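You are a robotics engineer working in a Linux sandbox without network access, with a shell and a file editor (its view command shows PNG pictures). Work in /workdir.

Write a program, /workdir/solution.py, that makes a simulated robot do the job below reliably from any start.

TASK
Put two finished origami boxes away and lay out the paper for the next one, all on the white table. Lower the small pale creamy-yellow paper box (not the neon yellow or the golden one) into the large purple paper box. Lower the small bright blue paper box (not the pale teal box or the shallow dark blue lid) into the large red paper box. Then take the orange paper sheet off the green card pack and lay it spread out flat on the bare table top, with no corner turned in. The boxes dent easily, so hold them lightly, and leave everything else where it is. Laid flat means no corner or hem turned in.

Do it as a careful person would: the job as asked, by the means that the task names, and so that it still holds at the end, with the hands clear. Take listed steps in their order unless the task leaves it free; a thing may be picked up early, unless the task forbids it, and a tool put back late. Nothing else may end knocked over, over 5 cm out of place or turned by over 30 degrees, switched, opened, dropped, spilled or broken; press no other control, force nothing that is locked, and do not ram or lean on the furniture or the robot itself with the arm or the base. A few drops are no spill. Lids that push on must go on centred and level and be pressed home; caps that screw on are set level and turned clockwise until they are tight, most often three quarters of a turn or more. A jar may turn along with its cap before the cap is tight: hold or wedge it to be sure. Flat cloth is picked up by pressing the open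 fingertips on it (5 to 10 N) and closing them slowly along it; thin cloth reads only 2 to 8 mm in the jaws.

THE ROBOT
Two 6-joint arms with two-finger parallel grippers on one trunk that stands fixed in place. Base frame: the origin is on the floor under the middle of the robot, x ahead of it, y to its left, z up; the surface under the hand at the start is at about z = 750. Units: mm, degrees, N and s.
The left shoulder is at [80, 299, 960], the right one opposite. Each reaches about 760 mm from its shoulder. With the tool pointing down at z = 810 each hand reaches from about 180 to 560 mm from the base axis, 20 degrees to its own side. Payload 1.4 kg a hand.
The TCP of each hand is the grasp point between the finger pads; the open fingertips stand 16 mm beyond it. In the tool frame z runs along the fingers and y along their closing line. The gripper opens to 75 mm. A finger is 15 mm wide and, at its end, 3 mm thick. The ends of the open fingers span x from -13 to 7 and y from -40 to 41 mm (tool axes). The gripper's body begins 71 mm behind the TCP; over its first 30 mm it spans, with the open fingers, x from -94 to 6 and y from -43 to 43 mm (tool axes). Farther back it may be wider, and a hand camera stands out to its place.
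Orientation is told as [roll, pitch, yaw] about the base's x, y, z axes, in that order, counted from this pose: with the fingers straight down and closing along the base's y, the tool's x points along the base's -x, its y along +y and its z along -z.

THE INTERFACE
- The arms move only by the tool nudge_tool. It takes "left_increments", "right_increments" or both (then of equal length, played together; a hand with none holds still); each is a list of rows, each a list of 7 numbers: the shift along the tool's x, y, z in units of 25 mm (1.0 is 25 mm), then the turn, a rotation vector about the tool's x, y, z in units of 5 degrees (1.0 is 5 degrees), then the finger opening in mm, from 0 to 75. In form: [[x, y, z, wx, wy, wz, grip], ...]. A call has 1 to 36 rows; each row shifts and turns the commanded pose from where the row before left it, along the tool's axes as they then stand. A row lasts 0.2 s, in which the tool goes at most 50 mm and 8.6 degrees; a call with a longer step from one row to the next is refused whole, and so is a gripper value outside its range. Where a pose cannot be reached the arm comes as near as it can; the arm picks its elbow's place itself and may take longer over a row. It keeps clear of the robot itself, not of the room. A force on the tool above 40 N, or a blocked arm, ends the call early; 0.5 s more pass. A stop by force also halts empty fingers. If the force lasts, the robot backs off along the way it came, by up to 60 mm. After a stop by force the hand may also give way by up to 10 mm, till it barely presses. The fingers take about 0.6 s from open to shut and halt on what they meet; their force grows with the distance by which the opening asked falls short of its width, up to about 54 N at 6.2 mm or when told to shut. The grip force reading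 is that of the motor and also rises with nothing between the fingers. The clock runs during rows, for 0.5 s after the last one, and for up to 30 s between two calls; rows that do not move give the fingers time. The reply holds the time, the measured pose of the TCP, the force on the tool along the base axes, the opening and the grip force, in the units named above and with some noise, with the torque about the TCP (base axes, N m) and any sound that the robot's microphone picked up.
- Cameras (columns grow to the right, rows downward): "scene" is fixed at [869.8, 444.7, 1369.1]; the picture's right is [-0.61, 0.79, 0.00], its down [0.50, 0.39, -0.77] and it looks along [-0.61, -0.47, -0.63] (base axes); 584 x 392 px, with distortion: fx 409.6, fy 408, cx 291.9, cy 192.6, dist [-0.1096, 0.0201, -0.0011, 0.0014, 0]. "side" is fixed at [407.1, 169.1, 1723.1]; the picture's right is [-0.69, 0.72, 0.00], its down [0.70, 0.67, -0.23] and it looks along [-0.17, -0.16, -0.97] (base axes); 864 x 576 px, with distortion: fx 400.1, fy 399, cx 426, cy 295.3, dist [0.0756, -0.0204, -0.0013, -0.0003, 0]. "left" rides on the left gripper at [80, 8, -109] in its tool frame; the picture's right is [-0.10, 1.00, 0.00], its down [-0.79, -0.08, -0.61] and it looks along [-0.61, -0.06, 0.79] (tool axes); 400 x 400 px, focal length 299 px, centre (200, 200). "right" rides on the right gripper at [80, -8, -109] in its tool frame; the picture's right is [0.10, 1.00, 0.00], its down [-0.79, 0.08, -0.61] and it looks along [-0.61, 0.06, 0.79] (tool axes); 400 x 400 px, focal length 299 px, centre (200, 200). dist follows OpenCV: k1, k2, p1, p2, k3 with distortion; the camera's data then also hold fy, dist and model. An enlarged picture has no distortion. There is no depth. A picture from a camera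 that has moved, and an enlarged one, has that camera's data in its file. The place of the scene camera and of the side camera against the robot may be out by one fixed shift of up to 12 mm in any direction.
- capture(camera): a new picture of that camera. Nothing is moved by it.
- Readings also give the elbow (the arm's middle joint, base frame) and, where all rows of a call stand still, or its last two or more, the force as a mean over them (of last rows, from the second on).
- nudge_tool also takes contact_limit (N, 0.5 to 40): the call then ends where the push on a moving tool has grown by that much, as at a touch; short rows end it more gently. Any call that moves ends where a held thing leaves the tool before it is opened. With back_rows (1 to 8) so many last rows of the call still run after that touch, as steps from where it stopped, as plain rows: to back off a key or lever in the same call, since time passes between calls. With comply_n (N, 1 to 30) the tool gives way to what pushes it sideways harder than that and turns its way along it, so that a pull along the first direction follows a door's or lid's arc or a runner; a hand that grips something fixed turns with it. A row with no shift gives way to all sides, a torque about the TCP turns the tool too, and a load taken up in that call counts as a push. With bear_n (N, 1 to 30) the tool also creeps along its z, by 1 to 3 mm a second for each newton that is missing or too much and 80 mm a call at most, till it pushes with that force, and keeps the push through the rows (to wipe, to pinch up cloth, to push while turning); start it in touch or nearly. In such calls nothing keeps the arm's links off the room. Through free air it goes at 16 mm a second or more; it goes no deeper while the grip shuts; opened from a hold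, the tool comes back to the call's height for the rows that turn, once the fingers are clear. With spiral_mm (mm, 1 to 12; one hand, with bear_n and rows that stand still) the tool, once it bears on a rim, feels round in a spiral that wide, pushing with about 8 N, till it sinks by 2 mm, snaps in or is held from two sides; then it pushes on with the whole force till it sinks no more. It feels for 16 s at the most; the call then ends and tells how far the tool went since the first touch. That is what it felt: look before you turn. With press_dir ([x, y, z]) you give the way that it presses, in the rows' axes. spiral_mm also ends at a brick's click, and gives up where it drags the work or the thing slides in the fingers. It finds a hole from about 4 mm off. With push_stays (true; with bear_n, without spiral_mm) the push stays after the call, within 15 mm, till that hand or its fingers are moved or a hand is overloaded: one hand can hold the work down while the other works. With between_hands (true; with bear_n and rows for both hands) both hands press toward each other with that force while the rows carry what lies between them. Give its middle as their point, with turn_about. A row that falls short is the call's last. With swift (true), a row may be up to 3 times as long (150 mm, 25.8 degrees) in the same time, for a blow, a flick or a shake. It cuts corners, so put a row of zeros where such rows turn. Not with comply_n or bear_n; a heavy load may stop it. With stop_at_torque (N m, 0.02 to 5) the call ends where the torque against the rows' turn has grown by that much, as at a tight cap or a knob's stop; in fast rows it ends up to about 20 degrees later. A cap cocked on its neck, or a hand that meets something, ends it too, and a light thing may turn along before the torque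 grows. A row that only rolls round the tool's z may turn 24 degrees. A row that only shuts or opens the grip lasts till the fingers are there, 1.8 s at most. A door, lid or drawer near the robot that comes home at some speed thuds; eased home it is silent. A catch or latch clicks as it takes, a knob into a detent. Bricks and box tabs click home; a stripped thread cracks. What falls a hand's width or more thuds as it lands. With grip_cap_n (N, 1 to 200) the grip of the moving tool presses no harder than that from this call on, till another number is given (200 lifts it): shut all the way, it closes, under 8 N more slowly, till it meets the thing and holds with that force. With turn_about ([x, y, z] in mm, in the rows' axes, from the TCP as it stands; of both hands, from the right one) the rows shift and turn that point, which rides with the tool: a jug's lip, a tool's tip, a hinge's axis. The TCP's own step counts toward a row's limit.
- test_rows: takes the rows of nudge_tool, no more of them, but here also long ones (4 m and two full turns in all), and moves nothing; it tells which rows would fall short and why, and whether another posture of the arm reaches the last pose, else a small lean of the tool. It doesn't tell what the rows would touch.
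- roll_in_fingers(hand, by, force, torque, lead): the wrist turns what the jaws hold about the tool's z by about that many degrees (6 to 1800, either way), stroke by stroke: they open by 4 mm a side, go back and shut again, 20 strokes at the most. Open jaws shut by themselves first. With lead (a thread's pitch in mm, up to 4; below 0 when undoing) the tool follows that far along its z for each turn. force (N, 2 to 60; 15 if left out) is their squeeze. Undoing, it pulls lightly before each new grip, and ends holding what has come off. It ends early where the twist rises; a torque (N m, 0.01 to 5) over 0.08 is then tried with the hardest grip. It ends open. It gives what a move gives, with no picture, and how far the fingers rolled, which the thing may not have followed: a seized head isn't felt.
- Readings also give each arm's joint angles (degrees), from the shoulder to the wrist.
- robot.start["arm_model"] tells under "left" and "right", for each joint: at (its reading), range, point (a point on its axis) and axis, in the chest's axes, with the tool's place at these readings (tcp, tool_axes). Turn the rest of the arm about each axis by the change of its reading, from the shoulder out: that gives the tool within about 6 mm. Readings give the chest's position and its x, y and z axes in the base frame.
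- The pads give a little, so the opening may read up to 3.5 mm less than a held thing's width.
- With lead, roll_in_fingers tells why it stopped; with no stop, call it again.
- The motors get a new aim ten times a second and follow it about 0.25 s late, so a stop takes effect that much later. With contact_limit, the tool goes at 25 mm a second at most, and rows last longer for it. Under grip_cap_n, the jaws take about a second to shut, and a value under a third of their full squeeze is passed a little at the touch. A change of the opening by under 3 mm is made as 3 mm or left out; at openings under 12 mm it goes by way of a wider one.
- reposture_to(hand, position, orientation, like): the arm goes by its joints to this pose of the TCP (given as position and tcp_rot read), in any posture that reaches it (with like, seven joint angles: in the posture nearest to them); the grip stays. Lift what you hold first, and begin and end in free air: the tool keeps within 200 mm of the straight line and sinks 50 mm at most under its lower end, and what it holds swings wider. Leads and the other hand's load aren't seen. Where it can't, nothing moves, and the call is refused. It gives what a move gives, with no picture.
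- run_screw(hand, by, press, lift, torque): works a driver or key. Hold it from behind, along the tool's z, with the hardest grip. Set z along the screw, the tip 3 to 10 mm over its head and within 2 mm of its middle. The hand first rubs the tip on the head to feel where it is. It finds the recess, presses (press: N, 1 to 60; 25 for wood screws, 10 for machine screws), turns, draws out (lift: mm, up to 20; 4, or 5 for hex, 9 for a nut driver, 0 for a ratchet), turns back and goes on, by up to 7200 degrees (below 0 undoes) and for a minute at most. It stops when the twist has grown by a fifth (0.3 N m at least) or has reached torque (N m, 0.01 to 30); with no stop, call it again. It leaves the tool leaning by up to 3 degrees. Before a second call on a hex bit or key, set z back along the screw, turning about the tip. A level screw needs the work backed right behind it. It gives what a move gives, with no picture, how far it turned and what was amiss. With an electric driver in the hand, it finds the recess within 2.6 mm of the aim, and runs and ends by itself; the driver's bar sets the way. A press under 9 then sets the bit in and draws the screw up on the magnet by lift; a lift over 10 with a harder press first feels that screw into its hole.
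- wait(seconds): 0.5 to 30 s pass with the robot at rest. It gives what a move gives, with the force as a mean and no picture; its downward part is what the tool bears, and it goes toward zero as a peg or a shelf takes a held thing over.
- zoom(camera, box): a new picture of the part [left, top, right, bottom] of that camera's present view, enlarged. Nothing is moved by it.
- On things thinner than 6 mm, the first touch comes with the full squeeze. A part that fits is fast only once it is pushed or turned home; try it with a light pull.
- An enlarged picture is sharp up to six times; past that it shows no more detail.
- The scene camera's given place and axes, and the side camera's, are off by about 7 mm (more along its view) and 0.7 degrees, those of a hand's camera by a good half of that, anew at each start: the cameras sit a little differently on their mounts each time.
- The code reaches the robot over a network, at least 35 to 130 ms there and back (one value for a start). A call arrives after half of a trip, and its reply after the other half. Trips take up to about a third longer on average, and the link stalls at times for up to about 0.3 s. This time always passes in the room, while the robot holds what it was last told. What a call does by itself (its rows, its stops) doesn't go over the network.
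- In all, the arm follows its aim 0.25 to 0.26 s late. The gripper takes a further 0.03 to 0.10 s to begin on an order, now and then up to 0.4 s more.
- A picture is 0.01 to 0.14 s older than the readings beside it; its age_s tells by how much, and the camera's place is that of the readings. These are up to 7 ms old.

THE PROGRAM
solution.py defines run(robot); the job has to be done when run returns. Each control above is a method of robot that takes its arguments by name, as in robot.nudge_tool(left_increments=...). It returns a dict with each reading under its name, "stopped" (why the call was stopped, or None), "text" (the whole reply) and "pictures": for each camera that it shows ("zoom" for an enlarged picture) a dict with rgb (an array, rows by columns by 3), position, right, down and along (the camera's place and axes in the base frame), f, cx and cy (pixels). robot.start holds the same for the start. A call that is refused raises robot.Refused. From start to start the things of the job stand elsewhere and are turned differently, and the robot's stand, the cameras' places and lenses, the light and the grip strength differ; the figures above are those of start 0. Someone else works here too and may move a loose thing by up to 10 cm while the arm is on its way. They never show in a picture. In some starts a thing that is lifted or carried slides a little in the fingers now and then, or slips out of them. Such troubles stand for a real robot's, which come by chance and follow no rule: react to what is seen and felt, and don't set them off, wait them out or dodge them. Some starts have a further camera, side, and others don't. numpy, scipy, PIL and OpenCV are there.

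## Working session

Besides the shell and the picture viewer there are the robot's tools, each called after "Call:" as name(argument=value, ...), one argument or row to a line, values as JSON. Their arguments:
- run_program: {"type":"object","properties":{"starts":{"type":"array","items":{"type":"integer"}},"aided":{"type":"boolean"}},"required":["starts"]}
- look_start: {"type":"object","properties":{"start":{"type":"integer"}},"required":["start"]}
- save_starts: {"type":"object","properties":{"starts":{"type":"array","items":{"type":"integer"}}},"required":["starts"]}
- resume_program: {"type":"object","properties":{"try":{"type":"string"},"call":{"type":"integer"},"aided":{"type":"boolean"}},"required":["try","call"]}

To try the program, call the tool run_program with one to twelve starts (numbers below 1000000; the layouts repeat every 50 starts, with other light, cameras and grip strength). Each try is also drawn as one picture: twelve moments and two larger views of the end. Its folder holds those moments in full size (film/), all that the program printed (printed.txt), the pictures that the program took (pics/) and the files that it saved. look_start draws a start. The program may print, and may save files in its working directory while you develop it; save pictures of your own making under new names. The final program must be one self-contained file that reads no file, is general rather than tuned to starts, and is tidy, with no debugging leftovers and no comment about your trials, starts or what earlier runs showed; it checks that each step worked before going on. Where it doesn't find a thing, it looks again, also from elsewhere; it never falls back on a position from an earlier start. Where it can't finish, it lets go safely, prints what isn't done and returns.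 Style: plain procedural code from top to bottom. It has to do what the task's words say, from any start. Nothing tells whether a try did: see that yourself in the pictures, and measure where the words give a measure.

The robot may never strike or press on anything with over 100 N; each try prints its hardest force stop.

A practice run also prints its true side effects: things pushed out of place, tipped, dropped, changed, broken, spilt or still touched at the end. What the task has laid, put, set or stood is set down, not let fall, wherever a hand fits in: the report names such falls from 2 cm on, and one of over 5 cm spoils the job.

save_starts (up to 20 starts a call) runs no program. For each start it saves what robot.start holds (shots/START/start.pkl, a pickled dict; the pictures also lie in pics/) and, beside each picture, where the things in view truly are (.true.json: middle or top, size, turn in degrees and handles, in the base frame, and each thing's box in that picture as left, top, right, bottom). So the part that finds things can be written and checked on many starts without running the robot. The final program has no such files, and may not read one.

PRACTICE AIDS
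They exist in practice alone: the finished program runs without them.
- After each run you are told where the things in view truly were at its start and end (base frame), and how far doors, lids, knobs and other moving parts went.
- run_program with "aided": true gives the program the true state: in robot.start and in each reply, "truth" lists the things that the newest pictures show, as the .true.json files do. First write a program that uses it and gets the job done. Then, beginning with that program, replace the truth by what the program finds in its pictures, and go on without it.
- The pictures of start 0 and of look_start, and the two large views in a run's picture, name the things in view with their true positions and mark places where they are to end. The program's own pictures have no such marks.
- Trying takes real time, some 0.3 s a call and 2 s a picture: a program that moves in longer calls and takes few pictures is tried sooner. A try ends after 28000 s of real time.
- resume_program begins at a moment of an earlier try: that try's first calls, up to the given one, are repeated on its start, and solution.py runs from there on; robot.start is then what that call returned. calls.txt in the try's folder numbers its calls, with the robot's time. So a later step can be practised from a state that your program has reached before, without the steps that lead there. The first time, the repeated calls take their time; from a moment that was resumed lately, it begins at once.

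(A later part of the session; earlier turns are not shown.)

```bash
cd /workdir && ls && ls dev src && wc -l src/*.py && cat dev/mk.sh && cat src/a_head.py src/b_arm.py
```

```text
dev
pics
runs
shots
solution.py
src
start0
dev:
b.sh
beam.py
beam2.py
c.png
c1.png
camerr.py
cat.py
col.py
dbg.py
e1.py
e10.py
e11.py
e12.py
e13.py
e14.py
e2.py
e3.py
e4.py
e5.py
e6.py
e7.py
e8.py
e9.py
ed.py
ev.py
g.sh
hs.py
kin.py
last.sh
lib0.py
load.py
m.py
m2.py
m_scene.png
m_side.png
maps.pkl
mk.sh
mont.py
ortho.py
rec.pkl
s.sh
t1.py
t10.py
t11.py
t12.py
t13.py
t14.py
t15.py
t16.py
t17.py
t18.py
t2.py
t3.py
t4.py
t5.py
t6.py
t7.py
t8.py
t9.py
tab.py
v.py
vis0.py
vlog.py

src:
a_head.py
b_arm.py
c_vis.py
d_find.py
e_plan.py
f_box.py
g_sheet.py
z_run.py
  129 src/a_head.py
  205 src/b_arm.py
  280 src/c_vis.py
  106 src/d_find.py
  125 src/e_plan.py
  257 src/f_box.py
  260 src/g_sheet.py
   23 src/z_run.py
 1385 total
#!/bin/sh
# usage: mk.sh [final | extra.py]
cd /workdir
if [ "$1" = final ]; then cat src/[a-z]_*.py > solution.py; else cat src/[a-z]_*.py dev/dbg.py $1 > solution.py; fi
python3 -m py_compile solution.py && rm -rf __pycache__
"""Put two origami boxes into larger ones and lay a paper sheet on the bare table.

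A small box is carried by a light pinch on one wall, since a grip across it would
dent it. The sheet is slid off its pack under the fingertips, since a pinch would
crease it. Things are found by colour and placed by fitting their outlines.

Lengths are in mm and angles in degrees, in the base frame. The pose of a thing is
"at" (the middle of its underside) and "axes"; that of a hand is the point between
its fingertips and the tool's axes. A heading is a turn about the vertical, and a
lean swings the fingers forward about their closing line.
"""
import itertools

import cv2
import numpy as np
from scipy import ndimage
from scipy.spatial.transform import Rotation

HANDS = ("left", "right")
UP = np.array([0.0, 0.0, 1.0])
TABLE = 750.0

# The things: length, width, height; hue, its tolerance, least and most saturation.
SIZE = {"pale yellow": (53.5, 53.5, 26), "blue": (54.2, 54.2, 26),
        "purple": (74, 74, 36), "red": (74, 74, 36),
        "sheet": (150, 150, 0), "pack": (212, 150, 13)}
COLOUR = {"pale yellow": (56, 11, 0.30, 0.86), "blue": (197, 13, 0.45, 1.0),
          "purple": (264, 18, 0.25, 0.85), "red": (1, 12, 0.40, 1.0),
          "sheet": (27, 9, 0.45, 0.92), "pack": (97, 14, 0.20, 1.0)}
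SMALL, LARGE = ("pale yellow", "blue"), ("purple", "red")
BOXES = SMALL + LARGE
CORNERS = np.array(list(itertools.product((-0.5, 0.5), (-0.5, 0.5), (0, 1))))

# The robot: its hand in tool axes from the fingertips, and the beam under its arms.
DOWN = np.diag([-1.0, 1.0, -1.0])
TIP = np.array([-3.0, 0.0, 16.0])
CAMERA = np.array([83.0, 0.0, -125.0])
CAMERA_RADIUS = 18
HULL = np.array([*itertools.product((-91, -40, 13), (-49, 0, 49), (-75, -115)),
                 *itertools.product((-10, 10), (-22, 22), (0, -40))], float)
BEAM = np.array([[-80.0, -430.0, 800.0], [160.0, 430.0, 860.0]])
ARM_FOOT_RADIUS = 42
ROWS = 36

# Where the left hand looks for what the fixed cameras miss: x, y and heading.
LOOKOUTS = ((400, 60, -25), (480, 300, 0), (380, 540, 35), (300, 100, -80), (300, 520, 100))

# Finger openings, and how the boxes are handled.
OPEN, STRADDLE, PRESSING, LET_GO, PINCH = 75, 26, 16, 6.5, 1.5
PINCH_DEPTH = 15
CARRY_HEIGHT = TABLE + 66
TRAVEL_HEIGHT = TABLE + 110
LEANS = (0, 6, 12, 18, 24, 28, 32, 36, 40, 44)

# The push of pressing fingertips in N, and the places on the sheet where they may press.
PUSH = 2
PRESS_CELLS = list(itertools.product((-6, -5, -3, 0, 3, 5, 6), repeat=2))

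# Headings and leans of the pressing hand; leaning back, it reaches closer to the beam.
PRESS_POSES = [(heading, 0) for heading in range(-135, 180, 45)] + [(-30, -25), (0, -25), (30, -25)]

# The side of a cell in maps of the table, and of a step in planning the sheet's way.
CELL, STRIDE = 4.5, 9


# ---------------------------------------------------------------- geometry

def turn(axis, angle):
    return Rotation.from_euler(axis, angle, degrees=True).as_matrix()


def spin(vector):
    return Rotation.from_rotvec(vector, degrees=True).as_matrix()


def spin_between(first, second):
    """The rotation vector, in the first axes, that turns them into the second."""
    return Rotation.from_matrix(first.T @ second).as_rotvec(degrees=True)


def wrap(angle):
    return (angle + 180) % 360 - 180


def bearing(vector):
    return np.degrees(np.arctan2(vector[1], vector[0]))


def heading_of(axes):
    return bearing(axes[:, 1]) - 90


def apart(first, second):
    """The level distance between two points."""
    return np.hypot(first[0] - second[0], first[1] - second[1])


def pointing(heading, lean=0):
    return turn("z", heading) @ turn("y", -lean) @ DOWN


def facing(axes, heading):
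    """The axes of a square thing, relabelled by quarter turns to face the heading."""
    return axes @ turn("z", 90 * round(wrap(heading - heading_of(axes)) / 90))


def corners(name, at, axes):
    return at + (CORNERS * SIZE[name]) @ axes.T


def gap_to(thing, points):
    """The level distance of points from the outline of a thing; below 0 inside it."""
    local = (points - thing["at"])[..., :2] @ turn("z", heading_of(thing["axes"]))[:2, :2]
    excess = np.abs(local) - np.array(SIZE[thing["name"]][:2]) / 2
    return np.linalg.norm(np.maximum(excess, 0), axis=-1) + np.minimum(excess.max(-1), 0)


def lattice(at, heading, cell, count):
    """A level square grid of points, with so many cells to each side of its middle."""
    steps = np.arange(-count, count + 1) * cell
    return at + np.stack(np.broadcast_arrays(steps[:, None], steps, 0), -1) @ turn("z", heading).T


def ramp(value, soft, hard):
    """A cost that is 0 up to the soft limit, 1 at the hard one and infinite past it."""
    share = np.maximum((value - soft) / (hard - soft), 0)
    return np.where(share > 1, np.inf, share ** 2)


# ---------------------------------------------------------------- arms

def read_arm(start, hand):
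    """The link lengths and offsets of an arm, from the robot's own model of it."""
    model = start["arm_model"][hand]
    point = np.array(model["point"]) + start["chest position"]
    axis, angle = np.array(model["axis"]), model["at"]
    tool_axes = np.array(model["tool_axes"]).T
    tip = np.array(model["tcp"]) + start["chest position"] + tool_axes @ TIP
    wrist = point[5] + axis[5] * ((point[6] - point[5]) @ axis[5])
    forearm = point[4] - point[3]
    slope = np.degrees(np.arctan2(forearm @ np.cross(axis[1], UP), forearm[2]))
    return {"foot": np.array([*point[0][:2], point[1][2]]),
            "shoulder": apart(point[0], point[1]),
            "upper": np.linalg.norm(point[3] - point[1]),
            "fore": np.linalg.norm(forearm),
            "last": np.linalg.norm(wrist - point[4]),
            "kink": slope - angle[1] - angle[3],
            "wrist": tool_axes.T @ (wrist - tip)}


def room_to_body(arm, tips, axes):
    """The least gap between the hand and the robot's beam or the arm's own foot."""
    points = tips[:, None] + np.vstack([HULL, CAMERA]) @ axes.T
    to_beam = np.linalg.norm(points - np.clip(points, *BEAM), axis=2)
    to_foot = np.linalg.norm((points - arm["foot"])[..., :2], axis=2) - ARM_FOOT_RADIUS
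    gaps = np.minimum(to_beam, to_foot)
    gaps[:, -1] -= CAMERA_RADIUS
    return gaps.min(1)


def posture(arm, tips, axes):
    """The joint angles for fingertip poses: the arm's bearing, elbow, wrist nod and roll."""
    wrist = np.atleast_2d(tips) + axes @ arm["wrist"] - arm["foot"]
    radius = np.hypot(wrist[:, 0], wrist[:, 1])
    outward = wrist * [1, 1, 0] / radius[:, None]
    pitch = np.arctan2(outward @ axes[:, 2], axes[2, 2]) % (2 * np.pi)
    ahead = radius - arm["shoulder"] - arm["last"] * np.sin(pitch)
    above = wrist[:, 2] - arm["last"] * np.cos(pitch)
    upper, fore = arm["upper"], arm["fore"]
    cosine = (ahead ** 2 + above ** 2 - upper ** 2 - fore ** 2) / (2 * upper * fore)
    elbow = np.arccos(np.clip(cosine, -1, 1))
    dip = np.arctan2(upper * np.sin(elbow), fore + upper * np.cos(elbow))
    nod = pitch - np.arctan2(ahead, above) - dip + np.radians(arm["kink"])
    hinge = np.outer(np.sin(pitch), UP) - np.cos(pitch)[:, None] * outward
    roll = np.arctan2(np.cross(hinge, axes[:, 2]) @ axes[:, 0], -hinge @ axes[:, 0])
    return np.degrees([np.arctan2(outward[:, 1], outward[:, 0]), elbow, nod, roll])


def strain(arm, tips, axes, reserve=6):
    """How near fingertip poses come to the arm's limits; infinite beyond them."""
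    swing, elbow, nod, roll = np.abs(posture(arm, tips, axes))
    return (ramp(elbow, 52, 13 + 1.5 * reserve) + ramp(elbow, 136, 148)
            + ramp(nod, 70, 87 - reserve / 2) + ramp(roll, 85, 116 - reserve)
            + ramp(swing, 107, 134)
            + 2 * ramp(room_to_body(arm, np.atleast_2d(tips), axes), 35, 6 + reserve))


def tool(bot, hand):
    """The fingertip point and the tool's axes as they are read."""
    reading = bot["reading"]
    axes = turn("xyz", reading[hand + "_tcp_rot"]) @ DOWN
    return np.array(reading[hand + "_position"]) + axes @ TIP, axes


def way(arm, start, goal, shares):
    """Poses along a straight line, turning the way round that the wrist can follow."""
    headings, rests = [], []
    for tip, axes in (start, goal):
        outward = posture(arm, tip, axes)[0, 0]
        headings.append(outward + wrap(heading_of(axes) - outward))
        rests.append(turn("z", -headings[-1]) @ axes)
    rest = spin_between(*rests)
    return [(start[0] + share * (goal[0] - start[0]),
             turn("z", np.interp(share, (0, 1), headings)) @ rests[0] @ spin(share * rest))
            for share in shares]


def paced_way(arm, start, goal, step):
    """A pose for each row, eased in and out, and slower where the elbow has far to go.

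    The soft arm swings far off its line when a joint starts or stops abruptly.
    """
    shares = np.linspace(0, 1, 25)
    poses = way(arm, start, goal, shares)
    efforts = [max(np.linalg.norm(second[0] - first[0]) / step,
                   np.linalg.norm(spin_between(first[1], second[1])) / 7,
                   np.abs(posture(arm, *second) - posture(arm, *first))[:2].max() * 6 / step, 1e-6)
               for first, second in zip(poses, poses[1:])]
    total = np.cumsum([0] + efforts)
    count = int(1.6 * total[-1]) + 2
    calls = -(-count // ROWS)
    times = np.linspace(0, calls, 1 + (count if calls == 1 else calls * ROWS))
    eased = (times // 1 + np.sin(times % 1 * np.pi / 2) ** 2) / calls
    return way(arm, start, goal, np.interp(eased * total[-1], total, shares))


def play(bot, hand, rows, **options):
    """Run rows on one hand; False if the robot cut them short."""
    for first in range(0, len(rows), ROWS):
        increments = {hand + "_increments": rows[first:first + ROWS]}
        try:
            bot["reading"] = bot["robot"].nudge_tool(**increments, **options)
            trouble = bot["reading"]["stopped"]
        except bot["robot"].Refused as refusal:
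            trouble = f"refused ({refusal})"
        if trouble:
            print(f"The {hand} hand: {trouble}")
            return False
    return True


def glide(bot, hand, tip, axes, step=35, **options):
    """Command the difference between the pose that is read and the one wanted."""
    poses = paced_way(bot["arm"][hand], tool(bot, hand), (tip, axes), step)
    rows = []
    for (tip0, axes0), (tip1, axes1) in zip(poses, poses[1:]):
        shift = axes0.T @ (tip1 - axes1 @ TIP - tip0 + axes0 @ TIP)
        rows.append([*(shift / 25).tolist(), *(spin_between(axes0, axes1) / 5).tolist(),
                     bot["grip"][hand]])
    return play(bot, hand, rows, **options)


def move(bot, hand, tip, axes, within=6.0, step=35):
    """Glide to a pose, and again while joint friction leaves the hand short of it."""
    for _ in range(4):
        if not glide(bot, hand, tip, axes, step):
            return False
        if np.linalg.norm(tool(bot, hand)[0] - tip) < within:
            break
    return True


def rise(bot, hand, height, step=20):
    """Lift the hand, drawing it in where the arm would be stretched too far."""
    arm = bot["arm"][hand]
    for _ in range(3):
        tip, axes = tool(bot, hand)
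        if tip[2] > height - 6:
            return True
        inward = (arm["foot"] - tip) * [1, 1, 0] / apart(arm["foot"], tip)
        for share in np.linspace(0, 0.6, 7):
            goal = tip + (height - tip[2]) * (UP + share * inward)
            if posture(arm, goal, axes)[1, 0] > 40:
                break
        if move(bot, hand, goal, axes, step=step):
            return True
        step /= 2
    return False


def travel(bot, hand, tip, axes, height=TRAVEL_HEIGHT):
    """Go up to a safe height, across, and down to the pose."""
    arm, (here, turned) = bot["arm"][hand], tool(bot, hand)
    for level in (height, height + 40, height + 80):
        first, last = (np.array([p[0], p[1], max(p[2], level)]) for p in (here, tip))
        poses = way(arm, (first, turned), (last, axes), np.linspace(0, 1, 25))
        if min(room_to_body(arm, p[None], a)[0] for p, a in poses) > 8:
            break
    return (rise(bot, hand, level)
            and (last[2] == tip[2] or glide(bot, hand, last, axes))
            and move(bot, hand, tip, axes))


def set_fingers(bot, hand, opening, **options):
    bot["grip"][hand] = float(opening)
    play(bot, hand, [[0.0] * 6 + [float(opening)]], **options)


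def park(bot, hand, outward=0):
    """Bring the hand high up beside its shoulder, out of the way."""
    side = 1 if hand == "left" else -1
    tip = np.array([260.0 + outward, side * 440.0, TABLE + 290])
    if np.linalg.norm(tool(bot, hand)[0] - tip) > 20:
        travel(bot, hand, tip, pointing(side * 20, 12))


def go_to(bot, hand, tip, axes, opening):
    """Travel to a pose with an empty hand, once the other one is parked."""
    park(bot, HANDS[hand == "left"])
    rise(bot, hand, min(tip[2], TRAVEL_HEIGHT))
    bot["grip"][hand] = float(opening)
    near = apart(tool(bot, hand)[0], tip) < 60
    return travel(bot, hand, tip, axes, min(tip[2], TRAVEL_HEIGHT) if near else TRAVEL_HEIGHT)


def light_push(axes):
    """The options with which a hand keeps bearing lightly straight down."""
    return {"bear_n": PUSH, "press_dir": (-axes[2]).tolist()}


def touch_down(bot, hand, point, axes):
    """Let the fingertips sink from above a point until they bear on something."""
    if not (go_to(bot, hand, point + UP * 45, axes, PRESSING)
            and move(bot, hand, point + UP * 17, axes, 3, step=10)):
        return False
    for _ in range(5):
        height = tool(bot, hand)[0][2]
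        if not play(bot, hand, [[0.0] * 6 + [float(PRESSING)]] * 10, **light_push(axes)):
            return False
        if tool(bot, hand)[0][2] > height - 1.5:
            return True
    return False
```

```bash
cd /workdir && cat src/c_vis.py src/d_find.py
```

```text
# ---------------------------------------------------------------- pictures

def develop(picture):
    """Add colours measured against the white of the table to a picture."""
    rgb = cv2.GaussianBlur(picture["rgb"].astype(np.float32), (0, 0), 0.7)
    top = rgb.max(2)
    grey = (top - rgb.min(2) < 0.22 * top) & (top < 250)
    white = np.full(3, 200, np.float32)
    if grey.any():
        white = np.median(rgb[grey & (top >= np.percentile(top[grey], 70))], 0)
    even = rgb / white * (white.mean() / max(white.mean(), 110))
    hue, saturation, value = cv2.split(cv2.cvtColor(even, cv2.COLOR_RGB2HSV))
    saturation[rgb.min(2) > 248] = 0
    return dict(picture, fixed=True, even=even, hue=hue, saturation=saturation, value=value,
                axes=np.array([picture["right"], picture["down"], picture["along"]]).T,
                focus=np.array([picture["f"], picture.get("fy", picture["f"])]),
                centre=np.array([picture["cx"], picture["cy"]]) - 0.5)


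def limb_points(bot, hand):
    """Points strung along an arm and its hand."""
    arm, (tip, axes) = bot["arm"][hand], tool(bot, hand)
    wrist = tip + axes @ arm["wrist"]
    joints = [arm["foot"] - UP * 80, arm["foot"], np.array(bot["reading"][hand + "_elbow"]),
              wrist - axes[:, 2] * arm["last"], tip + axes @ [-35, 0, -50]]
    return np.vstack([np.linspace(a, b, 7) for a, b in zip(joints, joints[1:])]
                     + [tip + axes @ [45, 0, -125]])


def look(bot, camera, part=None):
    """A new picture, or an enlarged part of one, with what is known about its camera."""
    if part is None:
        picture = develop(bot["robot"].capture(camera=camera)["pictures"][camera])
    else:
        picture = develop(bot["robot"].zoom(camera=camera, box=part)["pictures"]["zoom"])
    picture.update(camera=camera, fixed=camera not in HANDS)
    picture["limbs"] = np.vstack([limb_points(bot, hand) for hand in HANDS if hand != camera])
    if camera in HANDS:
        picture["position"] = picture["position"] - tool(bot, camera)[1] @ bot["mount"][camera]
    return picture


def look_at(bot, camera, point, radius):
    """An enlarged picture of the table round a point from a fixed camera, or None."""
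    whole = bot["lens"][camera]
    rim = [point + radius * turn("z", angle)[:, 0] for angle in range(0, 360, 30)]
    pixels, size = project(whole, np.array(rim)), whole["hue"].shape[::-1]
    low, high = np.clip(pixels.min(0), 0, size), np.clip(pixels.max(0), 0, size)
    if (high - low).min() > 40:
        return look(bot, camera, [int(value) for value in (*low, *high)])
    return None


def project(picture, points):
    """The pixels at which points in the base frame appear."""
    local = (points - picture["position"]) @ picture["axes"]
    x, y = (local[..., k] / np.maximum(local[..., 2], 1) for k in (0, 1))
    if "dist" in picture:
        k1, k2, p1, p2 = picture["dist"][:4]
        r2 = np.minimum(x * x + y * y, 2.5)
        radial = 1 + k1 * r2 + k2 * r2 * r2
        x, y = (x * radial + 2 * p1 * x * y + p2 * (r2 + 2 * x * x),
                y * radial + 2 * p2 * x * y + p1 * (r2 + 2 * y * y))
    return np.stack([x, y], -1) * picture["focus"] + picture["centre"]


def ground(picture, pixel, height):
    """The point at a given height that a pixel shows."""
    flat = (pixel - picture["centre"]) / picture["focus"]
    if "dist" in picture:
        flat = cv2.undistortPoints(flat.reshape(1, 1, 2), np.eye(3), np.array(picture["dist"]))
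    ray = picture["axes"] @ [*flat.ravel(), 1]
    return picture["position"] + ray * (height - picture["position"][2]) / min(ray[2], -0.01)


def sample(image, pixels):
    return cv2.remap(image, np.clip(pixels, -9, 9999).astype(np.float32), None, cv2.INTER_LINEAR)


def polygon(shape, pixels):
    """A mask of the convex hull of some pixels."""
    mask = np.zeros(shape, np.uint8)
    hull = cv2.convexHull(np.round(np.clip(pixels, -9999, 9999) * 4).astype(np.int32))
    return cv2.fillConvexPoly(mask, hull, 1, shift=2) > 0


def area(pixels):
    return max(cv2.contourArea(cv2.convexHull(pixels.astype(np.float32))), 1)


def despeckle(mask):
    return cv2.morphologyEx(mask.astype(np.uint8), cv2.MORPH_OPEN, np.ones((3, 3))) > 0


def grow(mask, pixels):
    return cv2.dilate(mask.astype(np.uint8), np.ones((2 * pixels + 1,) * 2)) > 0


def without_crumbs(mask):
    parts = ndimage.label(mask, np.ones((3, 3)))[0]
    return mask & (np.bincount(parts.ravel()) > 4)[parts]


def dull(picture, value, chroma):
    """Where a picture is dark and grey, as the robot's own parts are."""
    return (picture["value"] < value) & (picture["saturation"] * picture["value"] < chroma)


def coloured(picture, name):
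    hue, tolerance, least, most = COLOUR[name]
    off, saturation = wrap(picture["hue"] - hue), picture["saturation"]
    if name == "pale yellow":
        most = most - 0.03 * np.maximum(off, 0)  # neon yellow is greener and stronger
    return ((np.abs(off) < tolerance) & (saturation > least) & (saturation <= most)
            & (saturation * picture["value"] > 0.07))


def evidence(picture, name, behind=()):
    """Per pixel: 1 for the thing's colour, 0 where it may be hidden, else -1."""
    hidden = dull(picture, 0.42, 0.07)
    for other in behind:
        hidden |= coloured(picture, other)
    own = coloured(picture, name)
    signs = np.where(own, 1, ndimage.binary_fill_holes(own) - 1)
    return np.where(grow(despeckle(hidden), 2), 0, signs).astype(np.float32)


def mount_error(picture, tip, axes):
    """The camera's shift on its mount, by the open fingertips; None if they are unclear."""
    tips = tip + np.array([[10, -39, -2], [10, 39, -2]]) @ axes.T
    dark = despeckle(dull(picture, 0.55, 0.14))
    parts = ndimage.label(dark)[0]
    fingers = np.isin(parts, parts[-1][dark[-1]])
    seen = []
    for u, v in project(picture, tips).round().astype(int):
        rows, columns = np.nonzero(fingers[v - 35:v + 35, u - 35:u + 35])
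        if len(rows) == 0:
            return None
        seen.append([u - 35 + columns[rows < rows.min() + 4].mean(), v - 35.5 + rows.min()])
    shift = np.zeros(3)
    for _ in range(4):
        misses = [(project(picture, tips + axes @ (shift + nudge)) - seen).ravel()
                  for nudge in np.vstack([np.zeros(3), np.eye(3)])]
        shift -= np.linalg.lstsq((misses[1:] - misses[0]).T, misses[0], rcond=None)[0]
    return shift if np.linalg.norm(misses[0]) < 2.5 and np.abs(shift).max() < 15 else None


# ---------------------------------------------------------------- outlines

def trace(picture, signs, name, at, axes, reach):
    """Points on the model's outline, their normals, and the edge seen near each."""
    body = CORNERS * SIZE[name]
    pixels = project(picture, at + body @ axes.T)
    hull = cv2.convexHull(pixels.astype(np.float32), returnPoints=False).ravel()
    points, normals = [], []
    for a, b in zip(hull, np.roll(hull, -1)):
        run = pixels[b] - pixels[a]
        count = int(min(np.linalg.norm(body[b] - body[a]) / 3, np.linalg.norm(run) / 2))
        for share in np.linspace(0.06, 0.94, count):
            points.append(body[a] + share * (body[b] - body[a]))
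            normals.append(np.array([run[1], -run[0]]) / np.linalg.norm(run))
    if not points:
        return np.zeros((0, 3)), np.zeros((0, 2)), np.zeros((0, 2))
    points, normals = np.array(points), np.array(normals)
    edges = project(picture, at + points @ axes.T)
    offsets = np.arange(-reach - 3, reach + 4)
    profiles = sample(signs, edges[:, None] + offsets[:, None] * normals[:, None])
    drop = ndimage.correlate1d(profiles, [1, 1, 1, 0, -1, -1, -1], axis=1)[:, 3:-3]
    best = np.argmax(drop - 0.3 * np.abs(offsets[3:-3]) / reach, axis=1)
    edges = edges + (best - reach)[:, None] * normals
    # The edge lies where the colour is halfway between the inside and the outside.
    offsets = np.arange(-3, 3.1, 0.5)
    colours = sample(picture["even"], edges[:, None] + offsets[:, None] * normals[:, None])
    colours = colours - colours[:, -2:].mean(1, keepdims=True)
    inside = colours[:, :2].mean(1, keepdims=True)
    shares = np.clip((colours * inside).sum(2) / ((inside ** 2).sum(2) + 1e-6), 0, 1)
    edges = edges + (shares.sum(1) / 2 - 3.25)[:, None] * normals
    clear = drop.max(1) > 4
    return points[clear], normals[clear], edges[clear]


def refine(picture, signs, name, at, axes, spread):
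    """Fit a thing's outline. spread: how far its pose may be off, along and about its axes."""
    scale = picture["f"] / np.linalg.norm(at - picture["position"])
    stiffness = np.diag(1 / np.square(spread, dtype=float))
    change = np.zeros(6)

    def pose(change):
        return at + axes @ change[:3], axes @ spin(change[3:])

    def misses(change):
        place, turned = pose(change)
        pixels = project(picture, place + points @ turned.T)
        return ((pixels - edges) * normals).sum(1) / max(scale, 0.5)

    for reach in (12, 8, 5, 3, 3):
        points, normals, edges = trace(picture, signs, name, *pose(change), int(reach * scale) + 2)
        for _ in range(3):
            miss = misses(change)
            slopes = np.array([misses(change + 0.1 * e) - miss for e in np.eye(6)]) / 0.1
            weighted = slopes * 0.45 / (1 + (4 * miss / reach) ** 2)
            change = change - np.linalg.solve(weighted @ slopes.T + stiffness,
                                              weighted @ miss + stiffness @ change)
    return rate(picture, signs, name, *pose(change))


def rate(picture, signs, name, at, axes):
    """A thing at a pose, with how well its outline matches and how much of it is seen."""
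    pixels = project(picture, corners(name, at, axes))
    inside = polygon(signs.shape, pixels)
    around = grow(inside, max(3, int(0.1 * np.sqrt(area(pixels))))) & ~inside
    found = despeckle(signs > 0)
    hits = (found & inside).sum()
    claims = (inside & (signs != 0)).sum() + 2 * (found & around).sum()
    return {"name": name, "at": at, "axes": axes,
            "match": hits / max(claims, 1), "seen": hits / area(pixels)}


def look_alike(picture, signs, box):
    """True for a flat sheet of a box's colour, which has no shading, and for the golden box."""
    inside = polygon(signs.shape, project(picture, corners(box["name"], box["at"], box["axes"])))
    core = despeckle(signs > 0) & ~grow(~inside, 1)
    if not core.any():
        return True
    dim, bright = np.percentile(picture["value"][core], (10, 90))
    strong = np.percentile(picture["saturation"][core], 30) > 0.66
    return bright < 1.09 * dim or (box["name"] == "pale yellow" and strong)


def align(picture, signs, name, at, choices):
    """Slide a thing's silhouette over the picture for each of some axes; keep the best."""
    pixels = project(picture, corners(name, at, choices[0]))
    middle, zoom = pixels.mean(0), 40 / np.ptp(pixels, axis=0).max()
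    patch = cv2.warpAffine(signs, np.c_[zoom * np.eye(2), 50 - zoom * middle], (101, 101))
    results = []
    for axes in choices:
        shape = polygon((61, 61), (project(picture, corners(name, at, axes)) - middle) * zoom + 30)
        scores = cv2.matchTemplate(patch, shape.astype(np.float32), cv2.TM_CCORR)
        _, score, _, corner = cv2.minMaxLoc(scores)
        results.append((score, axes, (np.array(corner) - 20) / zoom))
    _, axes, shift = max(results, key=lambda result: result[0])
    centre = corners(name, at, axes).mean(0)
    return at + ground(picture, project(picture, centre) + shift, centre[2]) - centre, axes


def merit(thing):
    return thing["match"] * np.sqrt(thing["seen"]) if thing and thing["match"] > 0.72 else 0


def locate(picture, name, height, near=(0, 0), radius=950, behind=(), leeway=8):
    """The best fit of a thing that stands at about a given height, or None."""
    signs = evidence(picture, name, behind)
    _, _, stats, middles = cv2.connectedComponentsWithStats(despeckle(signs > 0).astype(np.uint8))
    half = UP * SIZE[name][2] / 2
    headings = [turn("z", angle) for angle in range(0, 90, 10)]
    slant = 0.7 if picture["fixed"] else 3
    fits = [None]
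    for size, middle in zip(stats[1:, 4], middles[1:]):
        at = ground(picture, middle, height + half[2]) - half
        share = size / area(project(picture, corners(name, at, np.eye(3))))
        if apart(at, near) < radius and 0.15 < share < 2.2:
            for _ in range(2):
                at, axes = align(picture, signs, name, at, headings)
            fit = refine(picture, signs, name, at, axes, (40, 40, leeway, slant, slant, 30))
            if name not in BOXES or not look_alike(picture, signs, fit):
                fits.append(fit)
    return max(fits, key=merit)


def follow(picture, thing, behind=()):
    """Find a thing again at or near its last pose, or None."""
    name, signs = thing["name"], evidence(picture, thing["name"], behind)
    fit = refine(picture, signs, name, thing["at"], thing["axes"], (10, 10, 6, 2, 2, 10))
    if fit["match"] < 0.88 or fit["seen"] < 0.5:
        other = locate(picture, name, thing["at"][2], thing["at"], 160, behind, leeway=15)
        if merit(other) > 1.03 * merit(fit):
            fit = other
    return fit if merit(fit) > 0.45 else None


# ---------------------------------------------------------------- finding things

def calibrate_hands(bot):
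    """Measure each hand camera against its fingertips, from a second place if need be."""
    for hand in HANDS:
        picture = develop(bot["reading_at_start"]["pictures"][hand])
        for outward in (0, 60, 120):
            if outward or bot["grip"][hand] < OPEN - 1:
                park(bot, hand, outward)
                set_fingers(bot, hand, OPEN)
                picture = look(bot, hand)
            shift = mount_error(picture, *tool(bot, hand))
            if shift is not None:
                bot["mount"][hand] = shift
                break


def best_of(pictures, name):
    """The best sighting of a thing; the fixed cameras place it better from afar."""
    height = TABLE + (13 if name in ("pale yellow", "sheet") else 0)
    behind = [other for other in BOXES if other != name and name in BOXES]
    best, worth = None, 0
    for picture in pictures:
        thing = locate(picture, name, height, behind=behind)
        if merit(thing) * (1 if picture["fixed"] else 0.85) > worth:
            best, worth = thing, merit(thing) * (1 if picture["fixed"] else 0.85)
    return best


def overview(bot):
    """Pictures from the fixed cameras with the hands parked; notes where the boxes are."""
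    for hand in HANDS:
        park(bot, hand)
    pictures = [look(bot, camera) for camera in bot["lens"]]
    sightings = [best_of(pictures, name) for name in BOXES]
    bot["things"] = {thing["name"]: thing for thing in sightings if thing}
    return pictures


def find(bot, name, pictures):
    """A thing as the pictures show it, else as a search with the hands does; or None."""
    thing = best_of(pictures, name)
    for (x, y, heading), hand in itertools.product(LOOKOUTS, HANDS):
        if merit(thing) > 0.48:
            break
        side = 1 if hand == "left" else -1
        go_to(bot, hand, np.array([x, side * y, TABLE + 210]), pointing(side * heading, 12), OPEN)
        views = [look(bot, camera) for camera in (hand, *bot["lens"])]
        thing = max(thing, best_of(views, name), key=merit)
    return thing


def close_views(bot, point, radius):
    """Yield lists of pictures round a point: the fixed cameras', then some from a hand."""
    pictures = [look_at(bot, camera, point, radius) for camera in bot["lens"]]
    yield [picture for picture in pictures if picture]
    poses = []
    for hand, heading, lean in itertools.product(HANDS, range(-150, 180, 30), (-12, 0, 12, 24)):
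        axes = pointing(heading, lean)
        tip = point + axes @ CAMERA * min(radius, 220) / -CAMERA[2]
        poses.append((strain(bot["arm"][hand], tip, axes)[0] + lean / 40, heading, hand, tip, axes))
    for _ in range(2):
        cost, heading, hand, tip, axes = min(poses, key=lambda pose: pose[0])
        poses = [pose for pose in poses if abs(wrap(pose[1] - heading)) > 45]
        if np.isfinite(cost) and go_to(bot, hand, tip, axes, OPEN):
            yield [look(bot, hand)]


def in_sight(picture, points):
    """Which points a picture shows, leaving out those behind the robot or seen too flat."""
    eye = picture["position"]
    rays = points - eye
    rays /= np.linalg.norm(rays, axis=-1, keepdims=True)
    clear = sample(np.ones(picture["hue"].shape, np.float32), project(picture, points)) > 0.99
    clear &= rays @ picture["axes"][:, 2] > 0.5
    clear &= rays[..., 2] < (-0.3 if picture["fixed"] else -0.6)
    for height in np.linspace(*BEAM[:, 2], 4):
        hit = (eye + rays * (height - eye[2]) / np.minimum(rays[..., 2:], -0.01))[..., :2]
        clear &= ~((hit > BEAM[0, :2] - 15) & (hit < BEAM[1, :2] + 15)).all(-1)
    limbs = picture["limbs"] - eye
    distance = np.linalg.norm(limbs, axis=1)
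    return clear & (rays @ limbs.T < np.sqrt(np.maximum(distance ** 2 - 75 ** 2, 0))).all(-1)


def table_map(pictures, points):
    """Two masks over a grid: where bare table was seen, and where anything else was.

    The first picture that shows a place decides. Grey edges beside a coloured thing
    are its shadow; elsewhere they belong to something white.
    """
    bare, taken = np.zeros((2, *points.shape[:2]), bool)
    for picture in pictures:
        brightness = np.log(np.maximum(cv2.GaussianBlur(picture["value"], (0, 0), 0.8), 0.05))
        robot = dull(picture, 0.35, 0.07) if picture["fixed"] else dull(picture, 0.5, 0.16)
        masks = (cv2.morphologyEx(brightness, cv2.MORPH_GRADIENT, np.ones((3, 3))) > 0.07,
                 cv2.GaussianBlur(picture["saturation"], (0, 0), 1.0) > 0.085, grow(robot, 3))
        pixels = project(picture, points)
        rough, tinted, dark = (sample(mask.astype(np.float32), pixels) > 0.5 for mask in masks)
        tinted = without_crumbs(tinted)
        other = tinted | without_crumbs(rough & ~grow(tinted, 4))
        known = in_sight(picture, points) & ~(dark | bare | taken)
        bare |= known & ~other
        taken |= known & other
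    return bare, taken
```

```bash
cd /workdir && cat src/e_plan.py src/f_box.py
```

```text
# ---------------------------------------------------------------- planning for the boxes

def top_of(thing):
    return corners(thing["name"], thing["at"], thing["axes"])[:, 2].max()


def pose_cost(bot, hand, tip, axes, reserve=6):
    """The arm's strain at a pose, plus the nearness of its camera to what is under it."""
    camera = tip + axes @ CAMERA
    floor = max([TABLE + 13] + [top_of(thing) for thing in bot["things"].values()
                                if gap_to(thing, camera) < CAMERA_RADIUS + 20])
    return float(strain(bot["arm"][hand], tip, axes, reserve)[0]
                 + ramp(camera[2] - CAMERA_RADIUS - floor, 20, 2 + reserve))


def pinch_pose(box, grasp):
    """The pose in which the fingers straddle one wall of a box."""
    frame = facing(box["axes"], grasp["heading"])
    _, width, height = SIZE[box["name"]]
    ahead = PINCH_DEPTH * np.tan(np.radians(grasp["lean"])) / 2
    tip = box["at"] + frame @ [ahead, grasp["side"] * (width / 2 - 0.5), height - PINCH_DEPTH]
    across, along = frame[:, 1], pointing(heading_of(frame), grasp["lean"])[:, 2]
    along = along - across * (across @ along)
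    along /= np.linalg.norm(along)
    return tip, np.array([np.cross(across, along), across, along]).T


def hold_of(box, tip, axes):
    """The pose of a box in tool axes, from the fingertips."""
    return {"name": box["name"], "at": axes.T @ (box["at"] - tip),
            "axes": axes.T @ facing(box["axes"], heading_of(axes))}


def seat_pose(bot, hand, hold, seat, headings, reserve=6):
    """The cheapest pose that stands the held box on a seat: cost, fingertips, axes.

    The box sits a little off centre to leave room for the outer finger, and may be
    pitched by a few degrees where the arm cannot reach otherwise.
    """
    best = (np.inf, None, None)
    for heading, pitch in itertools.product(headings, (0, -4, 4, -8, 8)):
        penalty = (pitch / 4) ** 2
        if penalty < best[0]:
            frame = facing(seat["axes"], heading) @ turn("y", pitch)
            axes = frame @ hold["axes"].T
            raised = 3.5 + 27 * np.sin(np.radians(abs(pitch)))
            at = seat["at"] + frame[:, 1] * 1.5 * np.sign(hold["at"][1]) + UP * raised
            tip = at - axes @ hold["at"]
            cost = penalty + max(pose_cost(bot, hand, tip + UP * lift, axes, reserve)
                                 for lift in (0, 55))
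            if cost < best[0]:
                best = (cost, tip, axes)
    return best


def quarters(thing):
    return [heading_of(thing["axes"]) + 90 * k for k in range(4)]


def crowded(bot, box, grasp):
    """Whether another box stands where the outer finger of a pinch would come down."""
    tip, axes = pinch_pose(box, grasp)
    outer = tip + grasp["side"] * axes[:, 1] * (STRADDLE / 2 + 3)
    return any(gap_to(thing, outer) < 10 and top_of(thing) > tip[2] - 4
               for thing in bot["things"].values() if thing["name"] != box["name"])


def grasps(bot, box):
    """Every way of pinching the box that an arm can reach, the cheapest first."""
    found = []
    for hand, heading, side, lean in itertools.product(HANDS, quarters(box), (-1, 1), LEANS):
        grasp = {"hand": hand, "heading": heading, "side": side, "lean": lean}
        tip, axes = pinch_pose(box, grasp)
        cost = (pose_cost(bot, hand, tip, axes) + pose_cost(bot, hand, tip + UP * 50, axes) / 2
                + (lean / 50) ** 2)
        if np.isfinite(cost) and not crowded(bot, box, grasp):
            found.append(dict(grasp, cost=cost, hold=hold_of(box, tip, axes)))
    return sorted(found, key=lambda grasp: grasp["cost"])


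def best_grasp(bot, choices, seat):
    """The cheapest of the grasps with which the box can also be seated: cost, grasp."""
    best = (np.inf, None)
    for grasp in choices:
        if grasp["cost"] < best[0]:
            seating = seat_pose(bot, grasp["hand"], grasp["hold"], seat, quarters(seat))[0]
            cost = grasp["cost"] + seating
            if cost < best[0]:
                best = (cost, grasp)
    return best


def plan_halfway(bot, choices, name, seat, pictures):
    """One of the grasps and a bare spot to stand the box on: cost, grasp, spot.

    The cost is over 20 if no second grasp could seat the box from there.
    """
    points = lattice(np.array([420.0, 0.0, TABLE]), 0, CELL, 150)
    room = ndimage.distance_transform_edt(table_map(pictures, points)[0]) * CELL
    places = [(place, free) for place, free
              in zip(points[::10, ::10].reshape(-1, 3), room[::10, ::10].ravel())
              if free > 55 and 240 < place[0] < 580 and abs(place[1]) < 600]
    places.sort(key=lambda entry: apart(entry[0], seat["at"]) / 5 - min(entry[1], 85))
    best = (np.inf, None, None)
    for (place, free), angle in itertools.product(places[:14], (0, 30, 60)):
        spot = {"name": name, "at": place, "axes": turn("z", angle)}
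        cost, grasp = best_grasp(bot, choices, spot)
        cost += (max(85 - free, 0) / 30) ** 2
        if cost < best[0]:
            cost += min(best_grasp(bot, grasps(bot, spot), seat)[0], 20)
            if cost < best[0]:
                best = (cost, grasp, spot)
    return best


def plan_move(bot, box, seat, pictures):
    """A grasp and where to go with it: the seat or a spot halfway; Nones if neither."""
    choices = grasps(bot, box)
    grasp = best_grasp(bot, choices, seat)[1]
    if grasp:
        return grasp, seat
    cost, grasp, spot = plan_halfway(bot, choices, box["name"], seat, pictures)
    return (grasp, spot) if cost < 20 else (None, None)


# ---------------------------------------------------------------- handling the boxes

def others(name):
    return [other for other in BOXES if other != name]


def held_box(bot, hand, hold):
    tip, axes = tool(bot, hand)
    return {"name": hold["name"], "at": tip + axes @ hold["at"], "axes": axes @ hold["axes"]}


def check_hold(bot, hand, hold, picture, behind=()):
    """How the box now sits in the fingers, or None if it is not in them."""
    name, box, (tip, axes) = hold["name"], held_box(bot, hand, hold), tool(bot, hand)
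    signs = evidence(picture, name, behind)
    fit = refine(picture, signs, name, box["at"], box["axes"], (4, 2, 4, 2, 4, 2))
    if fit["match"] < 0.92:
        slides = ((0, 0, 0), (0, 0, -8), (9, 0, 0), (-9, 0, 0))
        for pitch, slide in itertools.product((0, -20, 20), slides):
            swing = box["axes"] @ turn("y", pitch) @ box["axes"].T
            at = tip + swing @ (box["at"] - tip) + box["axes"] @ slide
            other = refine(picture, signs, name, at, swing @ box["axes"], (8, 2, 8, 3, 12, 3))
            if other["match"] > fit["match"] + 0.015:
                fit = other
    along, across, up = np.abs(fit["axes"].T @ (tip - fit["at"]))
    _, width, height = SIZE[name]
    pinched = along < width / 2 + 6 and abs(across - width / 2) < 7 and up < height + 3
    if pinched and fit["match"] > 0.8 and fit["seen"] > 0.15:
        return hold_of(fit, tip, axes)
    return hold if rate(picture, signs, name, box["at"], box["axes"])["seen"] > 0.7 else None


def pinch(bot, hand):
    """Close on a wall with a few newtons, by an opening just short of shut.

    The fingers stop a little differently each time. The grip cap is the last resort,
    as it is passed on so thin a wall.
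    """
    for _ in range(24):
        set_fingers(bot, hand, PINCH)
        if 1.8 < bot["reading"][hand + "_grip_force"] < 12:
            return
        set_fingers(bot, hand, LET_GO)
    set_fingers(bot, hand, 0, grip_cap_n=2)


def withdraw(bot, hand):
    """Let go and draw the fingers straight up."""
    set_fingers(bot, hand, LET_GO)
    rise(bot, hand, tool(bot, hand)[0][2] + 50, step=8)
    set_fingers(bot, hand, STRADDLE)


def approach(bot, box, grasp):
    """Bring the open fingers astride the wall in steps, looking after each.

    Returns the box as last seen (None if lost) and whether the fingers got there.
    """
    hand, name = grasp["hand"], box["name"]
    tip, axes = pinch_pose(box, grasp)
    planned = pose_cost(bot, hand, tip, axes)
    if not go_to(bot, hand, tip - axes[:, 2] * 60 + UP * 45, axes, STRADDLE):
        return None, False
    for back, lift in ((25, 25), (8, 17), (0, 0), (0, 0)):
        seen = follow(look(bot, hand), box, behind=others(name))
        if seen is None:
            return None, False
        moved, box = apart(seen["at"], box["at"]), seen
        bot["things"][name] = box
        tip, axes = pinch_pose(box, grasp)
        if back > 20:
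            unfit = moved > 45 or pose_cost(bot, hand, tip, axes) > planned + 0.3
        else:
            unfit = moved > 12 or np.isinf(pose_cost(bot, hand, tip, axes, 0))
        twist = np.linalg.norm(spin_between(tool(bot, hand)[1], axes))
        if unfit or twist > 25 or crowded(bot, box, grasp):
            return box, False
        aim = tip - axes[:, 2] * back + UP * lift
        miss = facing(box["axes"], grasp["heading"]).T @ (tool(bot, hand)[0] - aim)
        if (np.abs(miss) > (6, 2.5, 3)).any() and not move(bot, hand, aim, axes, 2.5, step=10):
            return None, False
    return box, True


def lift(bot, box, grasp):
    """Pinch the wall between the fingers and lift the box; how it is held, or None."""
    hand = grasp["hand"]
    hold = hold_of(box, *tool(bot, hand))
    hold["at"][1] = -grasp["side"] * (SIZE[box["name"]][1] / 2 - 0.5)
    pinch(bot, hand)
    del bot["things"][box["name"]]
    rise(bot, hand, tool(bot, hand)[0][2] + max(CARRY_HEIGHT - box["at"][2], 25), step=10)
    return check_hold(bot, hand, hold, look(bot, hand))


def line_up(bot, hand, hold, seat):
    """Carry the held box to just above its seat, steering by the hand's camera.

    The seat is a large box, or a bare spot named after the held box. Returns how the box
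    is held (None if it has slipped out) and the seat as last seen (None if not reached).
    """
    boxed = seat["name"] != hold["name"]
    _, tip, axes = seat_pose(bot, hand, hold, seat, quarters(seat), reserve=0)
    if tip is None:
        return hold, None
    hover = tip + UP * (CARRY_HEIGHT - TABLE) - axes[:, 2] * [50, 50, 0]
    going = travel(bot, hand, hover, axes, hover[2] - 6)
    for step, height in enumerate([50] + 5 * [43] + [None]):
        picture = look(bot, hand)
        hold = check_hold(bot, hand, hold, picture)
        if hold is None or not going:
            return hold, None
        if boxed:
            seen = follow(picture, seat, behind=others(seat["name"]))
            bot["things"][seat["name"]] = seen or seat
            if seen is None or apart(seen["at"], seat["at"]) > (15 if step else 45):
                return hold, None
            seat = seen
        _, tip, axes = seat_pose(bot, hand, hold, seat, [heading_of(axes)], reserve=0)
        if tip is None:
            return hold, None
        here, turned = tool(bot, hand)
        true = apart(here, tip) < 3 and np.linalg.norm(spin_between(turned, axes)) < 4
        if height is None or (step > 1 and true):
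            return hold, seat
        going = move(bot, hand, tip + UP * height, axes, 2.0, step=8)


def set_down(bot, hand, hold, seat):
    """Lower the box from just above its seat, with a look on the way.

    If it may have slipped, the fingers end higher, so as not to press on its rim.
    """
    heading = heading_of(tool(bot, hand)[1])
    _, tip, axes = seat_pose(bot, hand, hold, seat, [heading], reserve=0)
    going = move(bot, hand, tip + UP * 20, axes, 2.0, step=8)
    hold = check_hold(bot, hand, hold, look(bot, hand), behind=LARGE)
    if hold:
        cost, *pose = seat_pose(bot, hand, hold, seat, [heading], reserve=0)
        tip, axes = pose if np.isfinite(cost) else (tip, axes)
    move(bot, hand, tip + UP * (0 if going and hold else 12), axes, 2.0, step=8)


def deliver(bot, hand, hold, goal, origin, seat, pictures):
    """Stand the held box on its goal, or else on a bare spot or where it was, and let go."""
    for attempt in range(7):
        hold, reached = line_up(bot, hand, hold, goal)
        if hold is None:
            print(f"The {origin['name']} box is no longer in the fingers.")
            break
        if reached:
            set_down(bot, hand, hold, reached)
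            break
        if goal["name"] == seat["name"] and attempt < 3:
            goal = bot["things"][seat["name"]]
            if attempt == 1:
                views = [look(bot, camera) for camera in bot["lens"]]
                goal = best_of(views, seat["name"]) or goal
        elif attempt < 5:
            grasp = {"hand": hand, "hold": hold, "cost": 0}
            goal = plan_halfway(bot, [grasp], hold["name"], seat, pictures)[2] or origin
        else:
            goal = origin
    withdraw(bot, hand)


def contents(picture, name, seat):
    """What a picture tells of a small box in a large one; None if it does not show that.

    Returns the share of the mouth that has its colour, and how far the picture speaks
    for its standing flat in there (below 0: against). Its outer walls take on the large
    box's tint, and a tilt hardly shows from above.
    """
    seat = follow(picture, seat, behind=others(seat["name"]))
    if seat is None or seat["seen"] < 0.25:
        return None
    rim = corners(seat["name"], seat["at"], seat["axes"])[1::2]
    mouth = polygon(picture["hue"].shape, project(picture, rim))
    signs = evidence(picture, name)
    signs[(grow(~mouth, 2) | ~coloured(picture, seat["name"])) & (signs < 0)] = 0
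    starts = [seat["at"] + seat["axes"] @ (x, y, 1) for x in (-5, 5) for y in (-5, 5)]
    fits = [refine(picture, signs, name, at, seat["axes"], (4, 4, 1, 1, 1, 10)) for at in starts]
    match = max(min(fit["match"], 5 * fit["seen"]) for fit in fits)
    sight = picture["position"] - seat["at"]
    slant = np.linalg.norm(sight[:2]) / np.linalg.norm(sight)
    return (signs[mouth] > 0).mean(), max(match - 0.93, -0.1) * slant


def look_inside(bot, name, seat):
    """Whether a small box is in the large one, and stands flat; from more places if in doubt."""
    share, verdict = 0, 0
    for pictures in close_views(bot, seat["at"] + UP * 20, 110):
        reports = [report for picture in pictures if (report := contents(picture, name, seat))]
        share = max([share] + [report[0] for report in reports])
        verdict += sum(report[1] for report in reports)
        if reports and (share < 0.05 or verdict > 0.02):
            break
    return share > 0.15, verdict > 0


def tap_down(bot, seat):
    """Touch the middle of the large box, so that a box that leans in it slides flat."""
    poses = [(max(pose_cost(bot, hand, seat["at"] + UP * height, pointing(heading, lean))
                  for height in (12, 110)) + (lean / 30) ** 2, hand, heading, lean)
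             for hand, heading, lean in itertools.product(HANDS, quarters(seat), LEANS)]
    cost, hand, heading, lean = min(poses)
    axes = pointing(heading, lean)
    hover = seat["at"] + UP * 75 - axes[:, 2] * 25
    if np.isfinite(cost) and go_to(bot, hand, hover, axes, PRESSING):
        seat = follow(look(bot, hand), seat, behind=others(seat["name"]))
        if seat:
            touch_down(bot, hand, seat["at"] + UP * 50, axes)
        rise(bot, hand, TRAVEL_HEIGHT, step=8)


def stow(bot, name, large):
    """Put a small box into a large one; True once it is seen standing in it."""
    seat, taps = None, 0
    for _ in range(12):
        pictures = overview(bot)
        seen, box = bot["things"].get(large), bot["things"].get(name)
        unmoved = seat and seen and apart(seen["at"], seat["at"]) < 50
        seat = seen if unmoved else find(bot, large, pictures)
        if seat is None:
            print(f"The {large} box is nowhere to be seen.")
            return False
        if merit(box) < 0.6 or gap_to(seat, box["at"]) < 45:
            inside, flat = look_inside(bot, name, seat)
            if inside and (flat or taps == 2):
                return flat
            if inside:
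                tap_down(bot, seat)
                taps += 1
                continue
        box = find(bot, name, pictures)
        if box is None:
            print(f"The {name} box is nowhere to be seen.")
            return False
        bot["things"].update({name: box, large: seat})
        for _ in range(4):
            grasp, goal = plan_move(bot, box, seat, pictures)
            if grasp is None:
                print(f"No arm can bring the {name} box to the {large} one.")
                return False
            box, astride = approach(bot, box, grasp)
            if astride or box is None:
                break
        if astride:
            hold = lift(bot, box, grasp)
            if hold:
                deliver(bot, grasp["hand"], hold, goal, box, seat, pictures)
            else:
                print(f"The {name} box did not come up with the fingers.")
                withdraw(bot, grasp["hand"])
    return False
```

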